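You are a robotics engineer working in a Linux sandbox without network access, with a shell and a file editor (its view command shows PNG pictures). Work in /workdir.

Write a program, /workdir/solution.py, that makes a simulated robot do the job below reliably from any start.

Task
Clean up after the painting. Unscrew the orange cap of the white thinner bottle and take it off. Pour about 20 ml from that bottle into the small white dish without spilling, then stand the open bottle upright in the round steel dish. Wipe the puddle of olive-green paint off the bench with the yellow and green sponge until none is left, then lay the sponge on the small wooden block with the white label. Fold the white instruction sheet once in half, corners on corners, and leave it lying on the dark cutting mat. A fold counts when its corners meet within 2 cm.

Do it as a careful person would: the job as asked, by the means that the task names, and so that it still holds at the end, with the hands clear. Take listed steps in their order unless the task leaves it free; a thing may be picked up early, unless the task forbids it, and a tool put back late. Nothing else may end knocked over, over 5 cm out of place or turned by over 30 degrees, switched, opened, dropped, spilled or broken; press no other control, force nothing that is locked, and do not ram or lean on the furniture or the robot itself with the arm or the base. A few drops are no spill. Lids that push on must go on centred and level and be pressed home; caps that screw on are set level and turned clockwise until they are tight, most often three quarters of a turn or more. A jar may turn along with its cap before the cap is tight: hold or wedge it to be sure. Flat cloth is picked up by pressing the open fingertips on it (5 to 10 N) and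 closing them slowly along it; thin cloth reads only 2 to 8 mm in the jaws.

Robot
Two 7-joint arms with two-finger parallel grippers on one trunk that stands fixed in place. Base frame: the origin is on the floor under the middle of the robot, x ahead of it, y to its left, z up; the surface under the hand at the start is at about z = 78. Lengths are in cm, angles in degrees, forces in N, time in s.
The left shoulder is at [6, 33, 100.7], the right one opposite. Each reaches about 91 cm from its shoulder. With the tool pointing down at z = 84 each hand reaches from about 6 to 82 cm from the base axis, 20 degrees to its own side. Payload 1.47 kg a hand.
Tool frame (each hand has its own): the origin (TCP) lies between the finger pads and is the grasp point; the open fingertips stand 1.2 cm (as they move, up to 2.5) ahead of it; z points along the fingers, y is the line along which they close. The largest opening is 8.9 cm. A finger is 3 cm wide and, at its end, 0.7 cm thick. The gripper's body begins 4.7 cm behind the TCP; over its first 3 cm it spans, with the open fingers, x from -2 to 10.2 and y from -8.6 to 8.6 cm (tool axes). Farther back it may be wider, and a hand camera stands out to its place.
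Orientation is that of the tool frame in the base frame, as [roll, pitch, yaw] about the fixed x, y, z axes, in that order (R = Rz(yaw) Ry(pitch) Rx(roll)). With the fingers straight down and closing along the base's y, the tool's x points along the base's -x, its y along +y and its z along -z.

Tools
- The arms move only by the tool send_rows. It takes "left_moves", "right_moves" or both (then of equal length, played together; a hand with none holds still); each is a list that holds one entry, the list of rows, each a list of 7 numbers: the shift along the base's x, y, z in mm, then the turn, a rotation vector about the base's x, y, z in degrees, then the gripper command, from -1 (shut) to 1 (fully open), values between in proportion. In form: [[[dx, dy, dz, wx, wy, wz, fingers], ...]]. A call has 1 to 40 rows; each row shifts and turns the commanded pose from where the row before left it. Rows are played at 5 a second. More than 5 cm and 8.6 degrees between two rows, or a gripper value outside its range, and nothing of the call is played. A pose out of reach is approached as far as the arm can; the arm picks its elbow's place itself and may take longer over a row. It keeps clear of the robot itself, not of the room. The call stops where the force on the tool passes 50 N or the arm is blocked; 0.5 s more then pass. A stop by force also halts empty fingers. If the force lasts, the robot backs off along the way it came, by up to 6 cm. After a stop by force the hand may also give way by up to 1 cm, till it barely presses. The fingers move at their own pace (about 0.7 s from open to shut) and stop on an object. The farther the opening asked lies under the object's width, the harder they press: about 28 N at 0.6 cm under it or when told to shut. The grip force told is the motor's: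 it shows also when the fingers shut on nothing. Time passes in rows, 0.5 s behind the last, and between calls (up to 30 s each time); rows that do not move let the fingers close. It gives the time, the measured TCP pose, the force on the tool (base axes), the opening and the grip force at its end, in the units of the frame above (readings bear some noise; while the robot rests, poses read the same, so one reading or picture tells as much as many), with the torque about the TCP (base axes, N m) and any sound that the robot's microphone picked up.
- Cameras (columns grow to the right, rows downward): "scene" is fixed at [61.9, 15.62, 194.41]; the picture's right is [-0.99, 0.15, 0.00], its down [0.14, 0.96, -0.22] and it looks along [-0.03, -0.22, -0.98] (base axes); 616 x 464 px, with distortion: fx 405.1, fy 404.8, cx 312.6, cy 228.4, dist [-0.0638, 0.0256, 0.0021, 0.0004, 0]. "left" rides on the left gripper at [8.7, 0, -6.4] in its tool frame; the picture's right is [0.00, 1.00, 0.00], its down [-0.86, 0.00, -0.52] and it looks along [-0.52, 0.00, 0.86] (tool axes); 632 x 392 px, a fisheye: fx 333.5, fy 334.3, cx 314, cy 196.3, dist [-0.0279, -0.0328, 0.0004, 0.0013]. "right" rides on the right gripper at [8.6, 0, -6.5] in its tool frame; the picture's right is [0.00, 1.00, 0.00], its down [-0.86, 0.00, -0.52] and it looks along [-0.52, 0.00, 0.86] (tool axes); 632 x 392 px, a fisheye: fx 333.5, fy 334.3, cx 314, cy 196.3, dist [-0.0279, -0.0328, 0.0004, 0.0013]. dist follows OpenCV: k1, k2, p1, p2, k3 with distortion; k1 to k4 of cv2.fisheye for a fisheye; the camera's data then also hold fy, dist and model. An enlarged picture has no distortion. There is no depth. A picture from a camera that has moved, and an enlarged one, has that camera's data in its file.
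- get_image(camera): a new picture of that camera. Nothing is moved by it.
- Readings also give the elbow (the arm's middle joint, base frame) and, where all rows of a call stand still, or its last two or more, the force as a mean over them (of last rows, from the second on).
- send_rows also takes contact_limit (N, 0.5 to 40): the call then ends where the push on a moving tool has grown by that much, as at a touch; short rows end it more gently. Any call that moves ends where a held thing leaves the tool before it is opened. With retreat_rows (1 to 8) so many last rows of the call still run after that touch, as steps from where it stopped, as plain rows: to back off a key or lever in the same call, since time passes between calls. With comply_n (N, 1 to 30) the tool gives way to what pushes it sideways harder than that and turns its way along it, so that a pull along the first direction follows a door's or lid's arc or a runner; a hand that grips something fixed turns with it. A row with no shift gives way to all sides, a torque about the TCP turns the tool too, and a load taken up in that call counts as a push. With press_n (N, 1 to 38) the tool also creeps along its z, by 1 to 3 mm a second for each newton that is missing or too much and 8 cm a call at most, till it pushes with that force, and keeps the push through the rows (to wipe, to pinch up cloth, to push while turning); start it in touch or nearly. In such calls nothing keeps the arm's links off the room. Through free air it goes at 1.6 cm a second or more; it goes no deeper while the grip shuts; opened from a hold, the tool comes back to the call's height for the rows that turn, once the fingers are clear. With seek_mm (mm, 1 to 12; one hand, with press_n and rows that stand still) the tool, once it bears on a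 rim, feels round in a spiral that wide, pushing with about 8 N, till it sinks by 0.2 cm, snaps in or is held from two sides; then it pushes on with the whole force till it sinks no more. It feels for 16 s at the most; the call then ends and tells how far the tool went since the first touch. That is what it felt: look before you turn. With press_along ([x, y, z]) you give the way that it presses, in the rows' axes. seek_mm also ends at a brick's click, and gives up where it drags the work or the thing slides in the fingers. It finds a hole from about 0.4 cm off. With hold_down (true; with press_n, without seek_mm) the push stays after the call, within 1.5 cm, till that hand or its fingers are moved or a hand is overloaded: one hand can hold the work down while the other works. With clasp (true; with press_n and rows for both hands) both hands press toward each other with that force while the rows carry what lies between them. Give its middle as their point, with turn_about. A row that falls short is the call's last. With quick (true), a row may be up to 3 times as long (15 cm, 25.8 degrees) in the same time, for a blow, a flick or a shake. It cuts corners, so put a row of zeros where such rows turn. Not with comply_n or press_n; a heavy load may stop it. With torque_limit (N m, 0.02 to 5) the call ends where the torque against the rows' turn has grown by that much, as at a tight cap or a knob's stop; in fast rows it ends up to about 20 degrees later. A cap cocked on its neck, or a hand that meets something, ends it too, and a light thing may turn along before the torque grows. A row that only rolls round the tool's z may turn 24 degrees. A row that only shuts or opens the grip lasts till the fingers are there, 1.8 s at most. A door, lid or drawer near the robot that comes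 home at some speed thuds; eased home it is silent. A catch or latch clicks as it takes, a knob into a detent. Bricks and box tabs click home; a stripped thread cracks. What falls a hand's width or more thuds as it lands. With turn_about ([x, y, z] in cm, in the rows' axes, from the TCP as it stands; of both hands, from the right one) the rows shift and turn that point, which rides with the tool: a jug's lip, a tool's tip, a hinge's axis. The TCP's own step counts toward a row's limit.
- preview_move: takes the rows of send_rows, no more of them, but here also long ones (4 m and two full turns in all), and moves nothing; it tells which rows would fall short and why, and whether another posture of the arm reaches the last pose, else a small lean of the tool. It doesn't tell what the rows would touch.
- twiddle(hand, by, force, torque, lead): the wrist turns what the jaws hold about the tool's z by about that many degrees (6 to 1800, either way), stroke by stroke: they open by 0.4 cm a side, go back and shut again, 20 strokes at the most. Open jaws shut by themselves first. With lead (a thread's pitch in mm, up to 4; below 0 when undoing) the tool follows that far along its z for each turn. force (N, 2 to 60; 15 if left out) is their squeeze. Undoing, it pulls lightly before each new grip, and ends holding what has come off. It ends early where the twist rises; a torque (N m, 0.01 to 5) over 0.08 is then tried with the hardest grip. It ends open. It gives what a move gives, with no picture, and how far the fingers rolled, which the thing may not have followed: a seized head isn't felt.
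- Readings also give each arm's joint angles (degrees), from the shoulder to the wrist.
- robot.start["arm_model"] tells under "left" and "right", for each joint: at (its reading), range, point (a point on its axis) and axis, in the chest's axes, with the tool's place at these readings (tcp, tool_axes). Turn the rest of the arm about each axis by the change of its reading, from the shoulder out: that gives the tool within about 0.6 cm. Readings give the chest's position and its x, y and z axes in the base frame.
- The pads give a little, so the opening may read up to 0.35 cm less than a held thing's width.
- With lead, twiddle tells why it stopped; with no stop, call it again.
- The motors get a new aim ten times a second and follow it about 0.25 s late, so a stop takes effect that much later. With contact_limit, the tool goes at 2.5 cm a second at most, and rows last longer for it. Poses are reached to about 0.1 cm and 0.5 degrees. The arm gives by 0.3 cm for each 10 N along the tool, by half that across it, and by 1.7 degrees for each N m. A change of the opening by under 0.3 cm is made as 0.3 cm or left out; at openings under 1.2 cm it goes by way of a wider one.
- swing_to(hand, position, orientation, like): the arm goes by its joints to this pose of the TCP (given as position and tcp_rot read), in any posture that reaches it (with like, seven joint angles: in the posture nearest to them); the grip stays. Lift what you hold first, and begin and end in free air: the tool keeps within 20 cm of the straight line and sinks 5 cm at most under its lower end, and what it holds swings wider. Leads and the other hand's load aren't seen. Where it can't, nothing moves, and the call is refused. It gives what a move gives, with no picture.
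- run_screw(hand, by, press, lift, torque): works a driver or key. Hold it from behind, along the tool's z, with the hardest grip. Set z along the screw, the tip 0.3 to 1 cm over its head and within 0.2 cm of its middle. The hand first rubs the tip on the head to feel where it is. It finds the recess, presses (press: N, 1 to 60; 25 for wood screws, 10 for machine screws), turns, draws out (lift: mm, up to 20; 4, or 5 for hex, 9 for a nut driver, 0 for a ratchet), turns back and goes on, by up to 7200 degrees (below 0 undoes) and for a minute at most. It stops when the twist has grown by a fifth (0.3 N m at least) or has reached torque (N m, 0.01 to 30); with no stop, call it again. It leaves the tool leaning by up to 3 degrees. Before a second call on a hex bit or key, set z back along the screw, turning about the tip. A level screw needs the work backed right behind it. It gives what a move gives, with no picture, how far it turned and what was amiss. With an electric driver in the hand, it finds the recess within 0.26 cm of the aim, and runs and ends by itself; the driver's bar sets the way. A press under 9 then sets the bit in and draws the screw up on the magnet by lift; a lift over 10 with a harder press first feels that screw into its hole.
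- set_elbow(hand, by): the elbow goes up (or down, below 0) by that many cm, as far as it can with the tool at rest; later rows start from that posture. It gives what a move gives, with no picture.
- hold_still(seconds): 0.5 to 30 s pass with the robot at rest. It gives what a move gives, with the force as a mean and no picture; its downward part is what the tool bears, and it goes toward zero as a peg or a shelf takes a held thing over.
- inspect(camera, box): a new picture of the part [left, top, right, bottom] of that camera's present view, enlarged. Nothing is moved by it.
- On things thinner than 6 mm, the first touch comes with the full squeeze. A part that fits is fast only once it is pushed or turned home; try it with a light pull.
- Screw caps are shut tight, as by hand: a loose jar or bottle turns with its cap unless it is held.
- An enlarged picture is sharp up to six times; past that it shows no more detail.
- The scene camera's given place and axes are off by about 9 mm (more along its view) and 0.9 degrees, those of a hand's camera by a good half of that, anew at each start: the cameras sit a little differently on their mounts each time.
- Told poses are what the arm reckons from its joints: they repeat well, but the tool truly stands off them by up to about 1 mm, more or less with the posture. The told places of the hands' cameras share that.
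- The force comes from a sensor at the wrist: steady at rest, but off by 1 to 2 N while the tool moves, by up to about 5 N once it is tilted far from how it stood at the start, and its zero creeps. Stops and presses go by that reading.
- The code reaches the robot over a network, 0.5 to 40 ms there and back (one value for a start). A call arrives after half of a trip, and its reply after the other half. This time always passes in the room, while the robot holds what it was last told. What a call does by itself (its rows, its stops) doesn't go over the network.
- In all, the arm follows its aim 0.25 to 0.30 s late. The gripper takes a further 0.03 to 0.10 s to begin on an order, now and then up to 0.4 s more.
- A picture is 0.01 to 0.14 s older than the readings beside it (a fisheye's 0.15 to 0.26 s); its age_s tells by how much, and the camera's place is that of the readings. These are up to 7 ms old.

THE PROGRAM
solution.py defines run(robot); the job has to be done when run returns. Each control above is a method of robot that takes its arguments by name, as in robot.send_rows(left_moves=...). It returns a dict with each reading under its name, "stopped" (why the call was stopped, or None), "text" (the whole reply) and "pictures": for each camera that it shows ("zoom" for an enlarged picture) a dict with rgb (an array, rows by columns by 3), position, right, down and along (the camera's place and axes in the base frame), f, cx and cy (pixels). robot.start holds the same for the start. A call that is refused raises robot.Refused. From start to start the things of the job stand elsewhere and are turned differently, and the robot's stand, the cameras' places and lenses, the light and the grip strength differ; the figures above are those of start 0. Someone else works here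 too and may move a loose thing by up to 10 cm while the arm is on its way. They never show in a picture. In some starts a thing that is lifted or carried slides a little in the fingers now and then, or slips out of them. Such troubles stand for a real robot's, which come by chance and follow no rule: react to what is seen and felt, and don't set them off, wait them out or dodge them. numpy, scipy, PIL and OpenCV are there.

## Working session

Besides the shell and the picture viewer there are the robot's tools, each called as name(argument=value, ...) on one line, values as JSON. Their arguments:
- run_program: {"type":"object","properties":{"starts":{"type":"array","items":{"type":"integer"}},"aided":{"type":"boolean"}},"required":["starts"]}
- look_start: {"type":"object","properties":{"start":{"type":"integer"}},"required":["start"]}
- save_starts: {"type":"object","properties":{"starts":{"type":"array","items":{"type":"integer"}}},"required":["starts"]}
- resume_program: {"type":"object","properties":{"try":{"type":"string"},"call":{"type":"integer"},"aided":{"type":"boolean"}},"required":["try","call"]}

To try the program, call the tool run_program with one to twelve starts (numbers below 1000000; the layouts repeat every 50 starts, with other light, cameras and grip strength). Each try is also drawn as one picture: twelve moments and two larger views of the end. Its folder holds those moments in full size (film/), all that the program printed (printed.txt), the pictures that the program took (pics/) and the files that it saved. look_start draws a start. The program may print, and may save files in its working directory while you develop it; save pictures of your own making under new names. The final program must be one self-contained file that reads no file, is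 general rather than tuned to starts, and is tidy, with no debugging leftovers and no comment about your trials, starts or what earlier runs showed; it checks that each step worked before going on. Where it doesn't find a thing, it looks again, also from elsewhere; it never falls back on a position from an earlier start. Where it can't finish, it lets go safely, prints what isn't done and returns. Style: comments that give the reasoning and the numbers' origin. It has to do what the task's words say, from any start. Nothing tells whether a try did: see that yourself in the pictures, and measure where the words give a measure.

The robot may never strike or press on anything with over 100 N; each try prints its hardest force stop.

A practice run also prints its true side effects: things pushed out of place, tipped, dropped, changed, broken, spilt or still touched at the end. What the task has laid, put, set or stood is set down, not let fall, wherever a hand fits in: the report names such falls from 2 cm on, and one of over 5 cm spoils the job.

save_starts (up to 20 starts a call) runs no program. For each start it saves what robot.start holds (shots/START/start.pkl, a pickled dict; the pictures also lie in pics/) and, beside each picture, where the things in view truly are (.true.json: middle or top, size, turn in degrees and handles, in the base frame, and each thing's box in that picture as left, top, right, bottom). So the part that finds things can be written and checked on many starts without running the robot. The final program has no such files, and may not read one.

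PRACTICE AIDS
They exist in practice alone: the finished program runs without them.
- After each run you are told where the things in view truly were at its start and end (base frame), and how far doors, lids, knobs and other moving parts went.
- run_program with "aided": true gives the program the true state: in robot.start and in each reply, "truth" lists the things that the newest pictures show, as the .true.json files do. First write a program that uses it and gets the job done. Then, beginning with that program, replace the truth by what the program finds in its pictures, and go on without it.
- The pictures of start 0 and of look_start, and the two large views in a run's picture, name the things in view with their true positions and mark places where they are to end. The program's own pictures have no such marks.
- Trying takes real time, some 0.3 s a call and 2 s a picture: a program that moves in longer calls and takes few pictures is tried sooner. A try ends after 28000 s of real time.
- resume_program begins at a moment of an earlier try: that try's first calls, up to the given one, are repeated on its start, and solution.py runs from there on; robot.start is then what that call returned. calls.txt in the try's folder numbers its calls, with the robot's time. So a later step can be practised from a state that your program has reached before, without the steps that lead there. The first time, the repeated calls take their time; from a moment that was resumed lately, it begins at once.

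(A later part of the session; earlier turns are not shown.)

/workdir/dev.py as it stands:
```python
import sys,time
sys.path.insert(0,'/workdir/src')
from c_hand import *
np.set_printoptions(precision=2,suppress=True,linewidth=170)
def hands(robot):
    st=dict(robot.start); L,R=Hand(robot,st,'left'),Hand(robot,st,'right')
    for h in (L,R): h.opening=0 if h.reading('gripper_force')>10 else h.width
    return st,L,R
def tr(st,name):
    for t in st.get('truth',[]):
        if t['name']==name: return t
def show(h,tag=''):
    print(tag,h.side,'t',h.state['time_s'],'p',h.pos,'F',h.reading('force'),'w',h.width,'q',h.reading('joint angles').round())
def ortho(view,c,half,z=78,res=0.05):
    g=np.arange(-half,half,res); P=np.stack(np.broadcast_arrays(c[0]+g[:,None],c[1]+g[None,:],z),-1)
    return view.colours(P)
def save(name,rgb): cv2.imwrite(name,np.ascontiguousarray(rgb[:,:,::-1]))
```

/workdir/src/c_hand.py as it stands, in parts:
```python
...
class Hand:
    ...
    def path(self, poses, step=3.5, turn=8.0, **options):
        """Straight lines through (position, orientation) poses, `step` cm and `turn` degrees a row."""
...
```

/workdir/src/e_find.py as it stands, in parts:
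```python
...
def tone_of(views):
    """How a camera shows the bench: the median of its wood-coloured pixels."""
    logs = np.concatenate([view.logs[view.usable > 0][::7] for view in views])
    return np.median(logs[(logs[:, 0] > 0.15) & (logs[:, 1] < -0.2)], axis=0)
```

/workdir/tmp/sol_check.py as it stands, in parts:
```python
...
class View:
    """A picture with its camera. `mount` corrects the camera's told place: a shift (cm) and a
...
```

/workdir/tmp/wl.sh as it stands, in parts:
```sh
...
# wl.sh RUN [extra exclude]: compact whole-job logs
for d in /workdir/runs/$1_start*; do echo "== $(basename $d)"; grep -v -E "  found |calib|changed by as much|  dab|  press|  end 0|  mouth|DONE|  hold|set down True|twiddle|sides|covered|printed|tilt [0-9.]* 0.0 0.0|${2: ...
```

```bash
cd /workdir && python - <<'E'
import glob,re,collections,numpy as np
best=collections.defaultdict(list); second=collections.defaultdict(list)
for f in sorted(glob.glob('runs/03[0-9]*/log.txt')):
    phase='survey'
    for l in open(f):
        if l.startswith('DONE the whole') or l.startswith('survey sim'): phase='later'
        m=re.match(r'  found (.*?) \[(.*?)\] \[(.*)\]',l)
        if m:
            s=[float(x) for x in re.findall(r'\d\.\d+',m.group(3))]
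            best[m.group(1),phase].append((s[0],f[5:-8])); second[m.group(1),phase]+=s[1:]
for k in sorted(best):
    b=sorted(best[k]); print(k,len(b),'low',b[:7],'median',b[len(b)//2][0],'| 2nd',sorted(second[k])[::-1][:8])
E
grep -h mouth runs/03[4-7]*/log.txt | grep -v "\] [0-9-]*\.[0-9]* [0-9]" | awk '{print $NF}' | sort -n | uniq -c | head -30; cat tmp/ly2.py; ls runs/037_start4013/pics | head -20; cat runs/037_start4013/log.txt | head -40
```

```text
('[[-0.0, 10.4, 0.0],', 'later') 1 low [(9.58, '032_start20')] median 9.58 | 2nd [9.48]
('[[-0.1, 10.3, 0.0],', 'later') 1 low [(9.48, '031_start5')] median 9.48 | 2nd [9.48]
('[[-0.1, 10.3, 1.1],', 'later') 1 low [(9.36, '031_start2')] median 9.36 | 2nd [9.46]
('[[-0.1, 10.4, 0.0],', 'later') 1 low [(9.48, '031_start33')] median 9.48 | 2nd [9.48]
('[[-0.1, 10.6, 0.0],', 'later') 1 low [(9.48, '031_start32')] median 9.48 | 2nd [9.48]
('[[-0.2, 10.4, 0.4],', 'later') 1 low [(9.42, '031_start2')] median 9.42 | 2nd [9.42]
('[[-0.2, 10.5, 0.0],', 'later') 1 low [(9.48, '031_start0')] median 9.48 | 2nd [9.48]
('[[-0.4, 10.4, 0.0],', 'later') 1 low [(9.48, '031_start2')] median 9.48 | 2nd [9.48]
('[[-0.4, 10.5, 0.0],', 'later') 1 low [(9.48, '032_start2')] median 9.48 | 2nd [9.48]
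('[[0.1, 10.3, 0.0],', 'later') 4 low [(9.48, '031_start10'), (9.48, '032_start8'), (9.58, '031_start8'), (9.58, '032_start8')] median 9.58 | 2nd [9.48, 9.48, 9.48, 9.38]
('[[0.1, 10.4, 0.0],', 'later') 2 low [(9.48, '031_start4'), (9.48, '032_start23')] median 9.48 | 2nd [9.48, 9.48]
('[[0.1, 10.4, 0.9],', 'later') 1 low [(9.43, '032_start2')] median 9.43 | 2nd [9.43]
('[[0.2, 10.0, 0.3],', 'later') 1 low [(9.41, '031_start4')] median 9.41 | 2nd [9.47]
('[[0.2, 10.1, 3.2],', 'later') 1 low [(9.28, '031_start2')] median 9.28 | 2nd [9.41]
('[[0.6, 9.7, 4.7],', 'later') 1 low [(8.96, '031_start0')] median 8.96 | 2nd [9.1]
('[[1.2, 10.6, 4.7],', 'later') 1 low [(8.49, '031_start33')] median 8.49 | 2nd [9.01]
('[[1.7, 8.9, 4.8],', 'later') 1 low [(8.21, '031_start33')] median 8.21 | 2nd [8.11]
('[[1.9, 9.6, 4.8],', 'later') 1 low [(8.21, '031_start33')] median 8.21 | 2nd [8.11]
('block', 'later') 45 low [(0.26, '037_start2000'), (0.29, '037_start2000'), (0.31, '037_start2007'), (0.44, '037_start4013'), (0.45, '037_start4013'), (0.57, '037_start2007'), (0.57, '037_start2027')] median 0.71 | 2nd [0.63, 0.3, 0.3, 0.24, 0.24, 0.24, 0.24, 0.23]
('block', 'survey') 49 low [(0.5, '031_start10'), (0.52, '034_start36'), (0.55, '036_start3008'), (0.55, '036_start3036'), (0.56, '037_start2027'), (0.57, '031_start8'), (0.57, '032_start8')] median 0.63 | 2nd [0.4, 0.39, 0.38, 0.38, 0.38, 0.38, 0.38, 0.38]
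('cap', 'later') 55 low [(0.8, '037_start3005'), (0.81, '037_start5022'), (0.82, '035_start166'), (0.82, '037_start2027'), (0.82, '037_start3017'), (0.82, '037_start5022'), (0.84, '035_start226')] median 0.93 | 2nd []
('cap', 'survey') 55 low [(0.71, '031_start33'), (0.71, '037_start3002'), (0.73, '035_start283'), (0.74, '030_start38'), (0.76, '035_start1011'), (0.76, '035_start154'), (0.77, '031_start10')] median 0.81 | 2nd [0.32, 0.32]
('fallen bottle', 'later') 15 low [(0.28, '037_start4013'), (0.52, '037_start3002'), (0.55, '037_start4024'), (0.55, '037_start4024'), (0.56, '037_start3021'), (0.56, '037_start4024'), (0.62, '037_start4024')] median 0.63 | 2nd [0.77, 0.76, 0.73, 0.71, 0.34, 0.27, 0.26, 0.25]
('loose cap', 'later') 1 low [(0.23, '037_start5029')] median 0.23 | 2nd [0.22]
('sheet', 'later') 89 low [(0.25, '031_start33'), (0.27, '031_start33'), (0.29, '031_start0'), (0.29, '031_start0'), (0.29, '037_start2000'), (0.3, '031_start0'), (0.39, '031_start0')] median 0.59 | 2nd [0.46, 0.46, 0.45, 0.44, 0.44, 0.43, 0.42, 0.41]
('sheet', 'survey') 49 low [(0.46, '034_start12'), (0.47, '033_start12'), (0.47, '037_start5029'), (0.49, '031_start33'), (0.49, '033_start1'), (0.49, '034_start36'), (0.5, '033_start23')] median 0.54 | 2nd [0.32, 0.32, 0.3, 0.3, 0.3, 0.3, 0.29, 0.29]
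('sponge', 'later') 77 low [(0.3, '037_start4024'), (0.31, '037_start4013'), (0.38, '037_start5029'), (0.4, '037_start4013'), (0.46, '037_start2007'), (0.47, '037_start4013'), (0.47, '037_start4013')] median 0.91 | 2nd [0.81, 0.41, 0.41, 0.41, 0.4, 0.4, 0.37, 0.37]
('sponge', 'survey') 49 low [(0.56, '037_start3005'), (0.61, '031_start5'), (0.61, '037_start2007'), (0.63, '035_start1011'), (0.64, '036_start3036'), (0.66, '037_start5029'), (0.67, '037_start4024')] median 0.72 | 2nd []
('steel dish', 'later') 27 low [(0.5, '037_start2007'), (0.56, '037_start2027'), (0.59, '037_start2000'), (0.63, '034_start23'), (0.64, '033_start23'), (0.67, '035_start109'), (0.69, '033_start9')] median 0.75 | 2nd []
('steel dish', 'survey') 49 low [(0.29, '033_start12'), (0.29, '034_start12'), (0.31, '033_start23'), (0.32, '032_start23'), (0.32, '034_start23'), (0.35, '037_start6006'), (0.36, '031_start2')] median 0.57 | 2nd []
('white dish', 'later') 46 low [(0.33, '037_start2007'), (0.49, '037_start3002'), (0.51, '037_start6006'), (0.53, '037_start3017'), (0.54, '037_start2000'), (0.54, '037_start2027'), (0.54, '037_start3005')] median 0.62 | 2nd [0.39, 0.27]
('white dish', 'survey') 49 low [(0.45, '035_start283'), (0.46, '032_start23'), (0.46, '033_start23'), (0.46, '034_start23'), (0.46, '035_start109'), (0.47, '033_start9'), (0.48, '030_start38')] median 0.56 | 2nd [0.33, 0.32, 0.31, 0.31, 0.3, 0.3, 0.3, 0.3]
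      1 dish)
      1 ~~~~~~~~~~~~~~~~~^^^^^^
      1 0.08
      2 0.17
      2 0.18
      1 0.2
      1 0.21
      5 0.22
      4 0.23
      5 0.24
      6 0.25
      4 0.26
     12 0.27
      4 0.28
      3 0.29
     13 0.32
     16 0.33
     14 0.34
     12 0.35
      8 0.36
     13 0.37
     14 0.38
     12 0.39
      3 0.4
     12 0.41
      7 0.42
     20 0.43
     10 0.44
      6 0.45
      3 0.46
import sys,pickle,glob; sys.path.insert(0,'/workdir')
from dev import *
from i_fold import *
for d in sorted(glob.glob('runs/036_*')):
    o=pickle.load(open(f'{d}/log.pkl','rb')); print(d,o['hand'])
    vs=[View(*v) for v in o['views']]
    for s in CAP,FALLEN:
        print('  ',s.name,[(p.round(1).tolist(),round(float(c),2)) for p,c in s.matches(vs,(48,0),(28,56))])
000_left.json
000_left.png
000_right.json
000_right.png
000_scene.json
000_scene.png
002_left.json
002_left.png
004_right.json
004_right.png
007_left.json
007_left.png
009_left.json
009_left.png
013_right.json
013_right.png
016_right.json
016_right.png
022_right.json
022_right.png
  calib 1111 859 0.08 [-0.27  0.51  0.05 -0.56 -0.54  0.14 -0.04 -0.27  0.08  0.19 -0.24 -0.34]
  found cap [ 43.09 -40.47   0.  ] [np.float64(0.79)]
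  found white dish [ 43.76 -29.91   0.  ] [np.float64(0.59), np.float64(0.26), np.float64(0.24)]
  found steel dish [39.35 42.3   0.  ] [np.float64(0.63)]
  found sponge [ 30.84  26.9  119.03] [np.float64(0.74)]
  found block [ 32.27 -28.93 -84.19] [np.float64(0.65), np.float64(0.36)]
  found sheet [65.62  2.55  4.12] [np.float64(0.57), np.float64(0.26)]
DONE the whole job 24.9
  found cap [ 42.97 -40.44   0.  ] [np.float64(0.9)]
  hold right 4.37 27.9
  INJECT drop right ['travel', 'bring_bottle'] [ 40.89 -24.37  89.66]
  SLIP right None [ 40.89 -24.38  89.66] 47.2 0.0 23.0
  found fallen bottle [ 73.1   59.16 257.73] [np.float64(0.28)]
FAIL opening the bottle, and so pouring and standing it in the steel dish Trouble('the bottle has rolled out of reach') "/workdir/src/h_job.py", line 273, in uncap     self.lift_fallen()     ~~~~~~~~~~~~~~~~^^   
DONE clearing the hands 77.5
  found white dish [ 44.25 -29.84   0.  ] [np.float64(0.54)]
  found sponge [ 30.84  26.91 118.81] [np.float64(0.71)]
  found block [ 32.23 -28.76 -84.09] [np.float64(0.45), np.float64(0.23)]
  found sheet [65.57  2.55  4.06] [np.float64(0.45), np.float64(0.4)]
  found sponge [ 30.93  27.05 119.15] [np.float64(0.96)]
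  hold right 4.67 7.8
  paint 0 73.195 126.1
  plan 30 [array([37.47,  6.99]), array([39.22,  2.49]), array([37.22, 10.74]), array([30.97,  3.74])]
  STOP right 5 (right hand): the force on the tool changed by as much as was asked; the commanded pose now l
  STOP right 5 (right hand): the force on the tool changed by as much as was asked; the commanded pose now l
  STOP right 5 (right hand): the force on the tool changed by as much as was asked; the commanded pose now l
  STOP right 5 (right hand): the force on the tool changed by as much as was asked; the commanded pose now l
  paint 1 0.266 198.8
  plan 30 [array([35.72, 11.49]), array([42.22,  3.99])]
  INJECT drop right ['travel', 'wipe'] [ 37.95 -15.97  87.54]
  SLIP right None [ 37.95 -15.97  87.54] 204.1 4.37 0.1
  found white dish [ 44.15 -30.02   0.  ] [np.float64(0.54)]
  found sponge [ 38.22 -16.02  32.17] [np.float64(0.72)]
  found block [ 32.17 -28.77 -84.81] [np.float64(0.44)]
  found sheet [65.58  2.5   4.1 ] [np.float64(0.43), np.float64(0.39)]
  found sponge [ 38.25 -16.    31.96] [np.float64(0.93)]
  hold right 4.65 7.9
  paint 0 0.234 252.8
  plan 30 [array([37.47,  6.99]), array([39.22,  2.49]), array([37.47, 10.99])]
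  STOP right 5 (right hand): the force on the tool changed by as much as was asked; the commanded pose now l
```

```bash
cd /workdir && for s in 2000 3002 4024 5029; do echo == $s; grep -v "STOP\|tilt\|  mouth\|dab\|  end" runs/037_start$s/log.txt | sed 's/np.float64//g' | cut -c1-170 | head -70; done
```

```text
== 2000
  calib 1208 824 0.105 [-0.01 -0.27 -1.06 -0.44 -0.22 -0.63 -0.15  0.35  0.9   0.04  0.15  0.4 ]
  found cap [ 45.44 -39.85   0.  ] [(0.82)]
  found white dish [ 49.77 -29.49   0.  ] [(0.55), (0.24)]
  found steel dish [33.58 24.07  0.  ] [(0.66)]
  found sponge [44.7  37.01 -1.22] [(0.71)]
  found block [ 34.28 -17.56 -36.1 ] [(0.63), (0.25), (0.23)]
  found sheet [70.64  2.55  3.93] [(0.51), (0.28), (0.22)]
DONE the whole job 22.3
  INJECT moved cap [ 37.75 -43.77   0.  ]
  found cap [ 45.44 -39.66   0.  ] [(0.96)]
  found cap [ 45.34 -39.73   0.  ] [(0.93)]
  hold right 4.36 27.9
  set down True 0.0899999999999892
  found cap [ 45.46 -13.03   0.  ] [(0.93)]
  hold left 2.56 27.8
  hold right 4.32 28.1
  twiddle  3.83 [0.2 0.  0.1] [-1.4 -1.7 -1.1]
  twiddle it has come off its thread and is still held 2.59 [0.1 0.1 0. ] [-1.7 -1.9 -1.4]
  hold left 2.59 27.7
DONE opening the bottle, and so pouring and standing it in the steel dish 124.6
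  set down True 0.04000000000000625
DONE laying the cap aside 139.3
  INJECT moved white dish [ 41.19 -29.85   0.  ]
  found white dish [ 49.97 -29.35   0.  ] [(0.62), (0.27)]
  found white dish [ 49.91 -29.33   0.  ] [(0.63)]
  settled 18.88848011019192
DONE pouring 20 ml into the white dish 197.2
  INJECT moved steel dish [41.   22.24  0.  ]
  hold left 2.09 27.9
  found steel dish [33.41 23.85  0.  ] [(0.59)]
  found steel dish [33.46 24.03  0.  ] [(0.72)]
  set down True 0.04000000000000625
DONE standing the bottle in the steel dish 235.7
DONE clearing the hands 239.2
  found white dish [ 49.68 -29.39   0.  ] [(0.54)]
  found sponge [44.68 37.04 -1.13] [(0.72)]
  found block [ 34.19 -17.52 -36.37] [(0.6)]
  found sheet [65.88  6.56 94.23] [(0.29), (0.29), (0.25)]
  INJECT moved sponge [50.62 39.48  1.46]
  found sponge [44.78 37.   -1.25] [(0.88)]
  found sponge [44.78 36.95 -1.07] [(0.95)]
  hold left 4.72 8.4
  set down True -0.09000000000000341
  found sponge [ 43.49  17.48 165.11] [(0.95)]
  hold right 4.68 8.1
  paint 0 0.0 318.4
  plan 0 [array([42.46,  6.82]), array([43.21,  2.32]), array([42.46, 10.57])]
  paint 1 0.0 374.9
DONE wiping up the paint 374.9
  INJECT moved block [ 34.55  -8.56 -66.24]
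  found block [ 25.03  -9.17 271.39] [(0.26)]
  found block [  10.17  -28.32 -115.38] [(0.29)]
  SHORT right [2.4  3.14 0.  ] [-0.12 -0.28 -4.28] [ 41.5 -87.2   4.6 167.5   5.   99.7 -26.4]
  SHORT right [ 2.38  3.14 -0.01] [-0.12 -0.28 -4.28] [ 41.5 -87.2   4.7 167.5   5.   99.7 -26.4]
FAIL laying the sponge on the block Trouble("the right hand can't get to [ 11. -27.  96.]") "/workdir/src/c_hand.py", line 102, in travel     self.arrive(pos, rot)     ~~
DONE clearing the hands 414.5
  INJECT moved sheet [62.21 10.61 85.5 ]
  found sheet [70.77  2.42  4.1 ] [(0.63), (0.46), (0.3)]
  found sheet [70.66  2.51  4.01] [(0.57), (0.31), (0.3), (0.28)]
  plan 1 2.5 0 46
  sides 0.37 10.55 -10.4
  press [-2.   0.5  4.5] [ 33.9   32.4  111.09]
  covered 0.6064398 -0.39059418
  sides 0.38 10.55 -10.4
  printed 0.11750293
  printed 0.2170825
  printed 0.0075495243
  printed 0.000985384
  printed 0.00070762634
  press [-2.5  0.4  4.7] [ 31.91  26.8  114.09]
== 3002
  calib 1286 797 0.145 [-0.61 -0.06  0.53 -0.11  0.52 -0.85  0.28 -0.2   0.61  0.39  0.82 -0.58]
  found cap [ 35.14 -14.15   0.  ] [(0.71)]
  found white dish [31.67  2.52  0.  ] [(0.6), (0.24)]
  found steel dish [52.72 35.61  0.  ] [(0.37)]
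  found sponge [40.19 25.88 93.75] [(0.77)]
  found block [ 34.62 -33.23 -52.16] [(0.66), (0.22)]
  found sheet [70.65  2.7   4.38] [(0.56), (0.3)]
DONE the whole job 22.9
  found cap [ 34.88 -14.15   0.  ] [(0.95)]
  hold left 2.58 27.8
  INJECT drop left ['travel', 'lift_standing'] [ 39.78  -6.73 100.81]
  SLIP left None [ 39.78  -6.73 100.81] 46.9 0.0 22.4
  found fallen bottle [ 30.99  -3.05 175.14] [(0.52), (0.26)]
  found fallen bottle [ 31.17  -2.95 174.4 ] [(0.73), (0.73)]
  hold right 5.17 26.9
  found fallen bottle [ 31.26  -2.85 175.47] [(0.71), (0.34)]
  hold right 5.17 27.9
  found fallen bottle [ 31.25  -3.55 176.72] [(0.76), (0.76), (0.25)]
  hold right 5.09 27.9
  found fallen bottle [ 31.23  -4.1  178.07] [(0.77), (0.77), (0.24)]
  hold right 5.05 27.9
  found fallen bottle [ 31.29  -4.06 179.45] [(0.71), (0.71)]
  hold right 5.21 28.1
FAIL opening the bottle, and so pouring and standing it in the steel dish Trouble("the fallen bottle can't be gripped") "/workdir/src/h_job.py", line 256, in lift_fallen 
DONE clearing the hands 172.7
  found white dish [31.53  1.01  0.  ] [(0.49)]
  found sponge [40.21 25.95 93.79] [(0.68)]
  found block [ 34.52 -33.18 -51.5 ] [(0.61)]
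  found sheet [70.88  2.79  4.2 ] [(0.4), (0.23)]
  found sponge [40.26 25.87 93.86] [(0.94)]
  hold left 4.67 7.9
  set down True -0.01999999999999602
  found sponge [ 36.79  19.69 150.68] [(0.91)]
  hold right 4.64 7.8
  paint 0 73.301 244.4
  plan 30 [array([42.53,  6.97]), array([44.28,  2.47]), array([42.28, 10.72]), array([40.53,  6.22])]
  paint 1 0.055 315.3
  plan 30 [array([47.53,  3.72])]
  paint 2 0.0 339.6
DONE wiping up the paint 339.6
  found block [ 34.41 -32.89 -51.6 ] [(0.8)]
  set down True -0.0800000000000125
  lying [(array([ 34.52, -32.8 , 128.57]), (0.914948582649231))] [ 34.41 -32.89 -51.6 ]
DONE laying the sponge on the block 356.6
DONE clearing the hands 358.2
  found sheet [70.7   2.51  4.12] [(0.68), (0.38), (0.3)]
  plan 1 2.5 0 46
  SHORT right [-0.66 -2.44  0.42] [-3.   -2.43  3.16] [ -7.8 -15.7  45.  140.9 -44.6  18.4 -11. ]
  sides 0.4 10.35 -10.45
  press [-2.5  0.1  4.2] [ 34.13  32.41 110.62]
  covered 0.64438176 0.45858008
  sides 0.37 10.5 -10.3
  printed 0.26579952
  printed 0.27162457
  printed 0.28718662
  printed 0.005631447
  printed 0.0046737194
  printed 0.0038700104
  press [-0.5  0.1  3.9] [ 31.81  26.8  114.3 ]
  mismatch 0.1209513171632703
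DONE folding the sheet 487.1
DONE clearing the hands 488.6
Not done: opening the bottle, and so pouring and standing it in the steel dish (the fallen bottle can't be gripped)
== 4024
  calib 1242 997 0.094 [ 0.05 -0.37  0.45 -0.04 -0.36  0.46  0.37  0.13 -0.    0.52 -0.4  -0.02]
  found cap [ 40.25 -41.29   0.  ] [(0.77)]
  found white dish [ 45.49 -27.16   0.  ] [(0.56), (0.24), (0.22)]
  found steel dish [27.57 33.21  0.  ] [(0.63)]
  found sponge [42.81 39.01 71.32] [(0.67)]
  found block [ 30.76 -39.94  88.33] [(0.67), (0.35), (0.25), (0.22)]
  found sheet [65.77 -2.48  4.05] [(0.57), (0.25), (0.23)]
DONE the whole job 21.8
  found cap [ 40.09 -41.23   0.  ] [(0.9)]
  hold right 4.35 27.8
  INJECT drop right ['travel', 'bring_bottle'] [ 34.01 -28.75  89.23]
  SLIP right None [ 34.01 -28.76  89.23] 44.8 0.0 19.5
  found fallen bottle [ 37.67 -25.23  75.44] [(0.67), (0.27)]
  found fallen bottle [ 37.14 -27.27 255.41] [(0.56)]
  found fallen bottle [ 37.65 -25.08  75.65] [(0.63), (0.22)]
  found fallen bottle [ 37.22 -26.96 255.22] [(0.55), (0.22)]
  found fallen bottle [ 37.64 -25.05  75.54] [(0.62)]
  found fallen bottle [ 37.09 -27.34 255.03] [(0.55)]
FAIL opening the bottle, and so pouring and standing it in the steel dish Trouble("the fallen bottle can't be gripped") "/workdir/src/h_job.py", line 256, in lift_fallen 
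DONE clearing the hands 108.8
  found white dish [ 45.44 -27.1    0.  ] [(0.56)]
  found sponge [42.84 39.07 71.35] [(0.73)]
  found block [ 30.71 -39.9   89.06] [(0.62)]
  found sheet [65.79 -2.4   4.12] [(0.53), (0.39)]
  found sponge [42.89 39.13 71.23] [(0.94)]
  hold left 4.6 8.3
  set down True -0.11999999999999034
  found sponge [ 34.08  21.09 150.19] [(0.96)]
  hold right 4.6 8.1
  paint 0 73.184 181.8
  plan 30 [array([37.56,  2.  ]), array([39.31, -2.5 ]), array([37.31,  5.75]), array([31.31, -1.75])]
  paint 1 0.0 255.7
DONE wiping up the paint 255.7
  INJECT drop right ['travel', 'lay_sponge'] [ 32.5  -36.1   93.93]
  SLIP right None [ 32.5  -36.1   93.93] 262.1 4.45 0.1
  found sponge [ 33.13 -35.46 128.9 ] [(0.3)]
  found sponge [ 33.52 -34.67 129.86] [(0.48)]
  found sponge [ 32.97 -34.18 129.99] [(0.49)]
  found sponge [ 33.54 -34.79 129.8 ] [(0.48)]
  found sponge [ 32.97 -34.13 129.65] [(0.48)]
  found sponge [ 33.54 -34.79 129.47] [(0.48)]
  hold right 4.56 7.5
  found block [ 30.66 -39.85  88.5 ] [(0.86), (0.24)]
  set down True 0.29999999999998295
  lying [(array([ 30.79, -40.18,  88.5 ]), (0.8983072638511658))] [ 30.66 -39.85  88.5 ]
DONE laying the sponge on the block 348.4
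DONE clearing the hands 349.9
  found sheet [65.8  -2.55  3.96] [(0.69), (0.46), (0.33)]
  plan 0 2.5 0 46
  sides 0.39 10.3 -10.5
  press [ 0.5 -0.1  3.2] [ 33.11  31.99 112.91]
  covered 0.43457794 0.27076283
  sides 0.39 10.6 -10.25
  printed 0.20203876
  printed 0.2541008
  printed 0.22941947
  printed 0.008267641
  printed 0.005382538
  printed 0.0049130917
  press [-1.7  0.5  4.5] [ 30.7   25.21 115.4 ]
  mismatch 0.09999999999993642
DONE folding the sheet 479.9
DONE clearing the hands 481.4
Not done: opening the bottle, and so pouring and standing it in the steel dish (the fallen bottle can't be gripped)
== 5029
  calib 1257 1001 0.083 [ 0.37  0.26  0.54  0.11 -0.29 -0.33 -0.03  0.01  0.4  -0.49  0.13 -0.12]
  found cap [ 42.92 -22.94   0.  ] [(0.85)]
  found white dish [32.41 -8.25  0.  ] [(0.59), (0.27)]
  found steel dish [47.29 38.42  0.  ] [(0.37)]
  found sponge [ 32.99  33.28 127.44] [(0.66)]
  found block [ 39.79 -35.25   9.26] [(0.75), (0.37)]
  found sheet [65.73  2.52  4.01] [(0.47), (0.25)]
DONE the whole job 22.0
  found cap [ 42.84 -22.98   0.  ] [(0.96)]
  hold right 4.35 28.0
  set down True -0.020000000000010232
  found cap [ 39.46 -18.09   0.  ] [(0.92)]
  hold left 2.56 27.7
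  hold right 4.32 27.7
  twiddle  3.87 [ 0.2 -0.3  0. ] [ 0.2  0.2 -1.7]
  twiddle it has come off its thread and is still held 2.56 [ 0.1 -0.1 -0.2] [ 0.   0.1 -1.8]
  INJECT drop left ['shift', 'uncap'] [ 51.99  11.9  109.13]
  hold left 0.0 22.8
DONE opening the bottle, and so pouring and standing it in the steel dish 126.0
DONE laying the cap aside 129.9
  found white dish [32.08 -8.24  0.  ] [(0.7)]
  RIM None
  found white dish [32.12 -8.25  0.  ] [(0.72)]
  RIM None
  found white dish [32.31 -8.3   0.  ] [(0.82)]
  RIM None
  found white dish [32.34 -8.26  0.  ] [(0.82)]
  settled 0.0
  RIM None
  found white dish [32.35 -8.23  0.  ] [(0.7)]
  hold left 2.5 27.5
  found steel dish [47.31 38.4   0.  ] [(0.84)]
  set down True 0.6599999999999966
FAIL standing the bottle in the steel dish Trouble("the bottle doesn't stand upright in the steel dish") "/workdir/src/j_run.py", line 14, in attempt     step(*arguments)
DONE clearing the hands 303.8
  found loose cap [ 54.98 -56.51   0.  ] [(0.23), (0.22)]
DONE picking up the fallen cap 323.2
  found white dish [32.06 -8.3   0.  ] [(0.56)]
  found sponge [ 33.03  33.28 127.54] [(0.63)]
  found block [ 39.82 -35.32   9.07] [(0.65)]
  found sheet [65.69  2.54  4.27] [(0.45), (0.38)]
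  found sponge [ 32.96  33.25 127.55] [(0.91)]
  hold left 4.67 7.6
  INJECT drop left ['travel', 'take_sponge'] [35.86 21.75 83.24]
  SLIP left None [35.88 21.78 83.29] 358.7 4.45 0.7
  found white dish [32.07 -8.28  0.  ] [(0.56)]
  found sponge [ 34.81  24.75 142.06] [(0.64)]
  found block [ 39.81 -35.32   8.99] [(0.65)]
  found sheet [65.7   2.48  3.91] [(0.42), (0.38)]
  found sponge [ 34.66  24.86 142.56] [(0.93)]
  hold right 4.64 7.7
  paint 0 73.316 412.8
  plan 30 [array([37.62,  6.78]), array([39.37,  2.53]), array([37.37, 10.53]), array([31.12,  3.53])]
  paint 1 0.066 486.8
  plan 30 [array([41.12,  3.53])]
  paint 2 0.0 512.7
DONE wiping up the paint 512.7
  found block [ 39.77 -35.4    9.03] [(0.83)]
  INJECT drop right ['move', 'lay_sponge'] [ 39.68 -35.4   86.03]
  SLIP right None [ 39.69 -35.4   86.04] 521.8 4.42 0.1
  found sponge [ 39.85 -35.98   9.55] [(0.38)]
  found sponge [ 38.76 -35.52   9.95] [(0.49)]
  hold right 4.64 7.1
  found block [ 39.82 -35.41   8.87] [(0.87)]
  set down True 0.15999999999998238
  lying [(array([ 40.83, -35.35,   9.07]), (0.884885311126709))] [ 39.82 -35.41   8.87]
DONE laying the sponge on the block 573.9
DONE clearing the hands 575.4
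  found sheet [65.85  2.46  3.89] [(0.62), (0.32), (0.29), (0.29)]
  plan 0 2.5 0 46
```

```bash
cd /workdir && cat dev.py; grep -h "twiddle" runs/03[0-7]*/log.txt | cut -c1-60 | sed 's/[0-9.\[-]*//g' | sort | uniq -c; ls runs/037_start4024/pics | tr '\n' ' '; cat runs/037_start4024/pics/022_right.json; sed -n 40,70p runs/037_start4024/calls.txt | cut -c1-150
```

```text
import sys,time
sys.path.insert(0,'/workdir/src')
from c_hand import *
np.set_printoptions(precision=2,suppress=True,linewidth=170)
def hands(robot):
    st=dict(robot.start); L,R=Hand(robot,st,'left'),Hand(robot,st,'right')
    for h in (L,R): h.opening=0 if h.reading('gripper_force')>10 else h.width
    return st,L,R
def tr(st,name):
    for t in st.get('truth',[]):
        if t['name']==name: return t
def show(h,tag=''):
    print(tag,h.side,'t',h.state['time_s'],'p',h.pos,'F',h.reading('force'),'w',h.width,'q',h.reading('joint angles').round())
def ortho(view,c,half,z=78,res=0.05):
    g=np.arange(-half,half,res); P=np.stack(np.broadcast_arrays(c[0]+g[:,None],c[1]+g[None,:],z),-1)
    return view.colours(P)
def save(name,rgb): cv2.imwrite(name,np.ascontiguousarray(rgb[:,:,::-1]))
      1   twiddle         ]      ]
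      3   twiddle         ]     ]
      1   twiddle         ]    ]
      1   twiddle        ]      ]
      2   twiddle        ]     ]
      1   twiddle        ]    ]
      3   twiddle       ]     ]
      2   twiddle       ]    ]
      1   twiddle       ]   ]
      2   twiddle      ]     ]
      1   twiddle      ]    ]
      2   twiddle      ]   ]
      1   twiddle     ]      ]
      3   twiddle     ]     ]
      1   twiddle     ]   ]
     25   twiddle it has come off its thread and is still held  
      6   twiddle it turns too hard, or the strokes slip, at about 
000_left.json 000_left.png 000_right.json 000_right.png 000_scene.json 000_scene.png 002_left.json 002_left.png 004_right.json 004_right.png 007_left.json 007_left.png 009_left.json 009_left.png 013_right.json 013_right.png 016_right.json 016_right.png 022_right.json 022_right.png 038_left.json 038_left.png 040_left.json 040_left.png 043_left.json 043_left.png 047_right.json 047_right.png 049_right.json 049_right.png 051_right.json 051_right.png 057_right.json 057_right.png 062_right.json 062_right.png 067_right.json 067_right.png 070_right.json 070_right.png 073_right.json 073_right.png 080_left.json 080_left.png 082_left.json 082_left.png 085_left.json 085_left.png 088_right.json 088_right.png 091_right.json 091_right.png 093_right.json 093_right.png 099_left.json 099_left.png 116_right.json 116_right.png 126_zoom.json 126_zoom.png 156_zoom.json 156_zoom.png 169_left.json 169_left.png 171_left.json 171_left.png 173_left.json 173_left.png 176_right.json 176_right.png 178_right.json 178_right.png 181_right.json 181_right.png 185_right.json 185_right.png 192_right.json 192_right.png 198_right.json 198_right.png 205_right.json 205_right.png 211_right.json 211_right.png 218_right.json 218_right.png 225_right.json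 225_right.png 232_left.json 232_left.png 240_right.json 240_right.png 246_left.json 246_left.png 255_right.json 255_right.png 261_left.json 261_left.png 264_right.json 264_right.png 266_right.json 266_right.png 268_right.json 268_right.png 270_right.json 270_right.png 272_right.json 272_right.png 275_right.json 275_right.png 311_left.json 311_left.png {"position": [48.66, -43.59, 102.91], "right": [-0.2585, -0.966, -0.0029], "down": [-0.8306, 0.2207, 0.5112], "along": [-0.4932, 0.1346, -0.8594], "f": 333.5, "cx": 314.0, "cy": 196.3, "fy": 334.3, "dist": [-0.0279, -0.0328, 0.0004, 0.0013], "model": "fisheye", "age_s": 0.177}40 64.1 s get_image
41 66.0 s send_rows
42 66.4 s get_image
43 69.7 s send_rows
44 74.5 s send_rows
45 75.6 s send_rows
46 76.0 s get_image
47 77.2 s send_rows
48 82.5 s send_rows
49 83.4 s send_rows
50 83.8 s get_image
51 84.9 s send_rows
52 90.2 s send_rows
53 91.1 s send_rows
54 91.5 s get_image
55 97.0 s send_rows
56 97.4 s get_image
57 102.9 s send_rows
58 103.3 s get_image
59 104.3 s send_rows
60 105.2 s send_rows
61 106.3 s send_rows
62 108.8 s send_rows
63 110.3 s send_rows
64 110.7 s get_image
65 112.4 s send_rows
66 112.8 s get_image
67 114.6 s send_rows
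68 115.0 s get_image
69 118.3 s send_rows
70 119.7 s send_rows
```

```bash
cd /workdir && cat > tmp/lv.py <<'E'
import sys,json,glob,re,os; sys.path.insert(0,'/workdir')
from dev import *
from i_fold import *
def load(run):
    d=f'/workdir/runs/{run}'
    m=np.array(re.search(r'calib.*\[(.*)\]',open(d+'/log.txt').read()).group(1).split(),float); M={'left':m[:6],'right':m[6:]}
    P={}
    for f in sorted(glob.glob(d+'/pics/*.json')):
        n=os.path.basename(f)[:-5]
        if 'true' in n or 'scene' in n: continue
        p=json.load(open(f)); p['rgb']=cv2.imread(f[:-5]+'.png')[:,:,::-1]; P[n]=p
    tone={s:tone_of([View(P[n]) for n in P if n.endswith(s) and int(n[:3])<20]) for s in M}
    def view(n,side=None):
        s=side or n[4:]; return View(P[n],M[s],tone[s])
    return P,view
E
python - <<'E'
import sys; sys.path.insert(0,'/workdir/tmp')
from lv import *
ims=[]
for run,ns in (('037_start4024',['051_right','057_right']),('037_start4013',None)):
    P,view=load(run)
    if ns is None: ns=[n for n in P if n.endswith('right') and 30<int(n[:3])<60][:2]
    print(ns)
    ims.append(np.hstack([view(n).rgb for n in ns]))
save('/workdir/tmp/m.png',np.vstack(ims))
E
```

```text
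['051_right', '057_right']
['047_right', '049_right']
```

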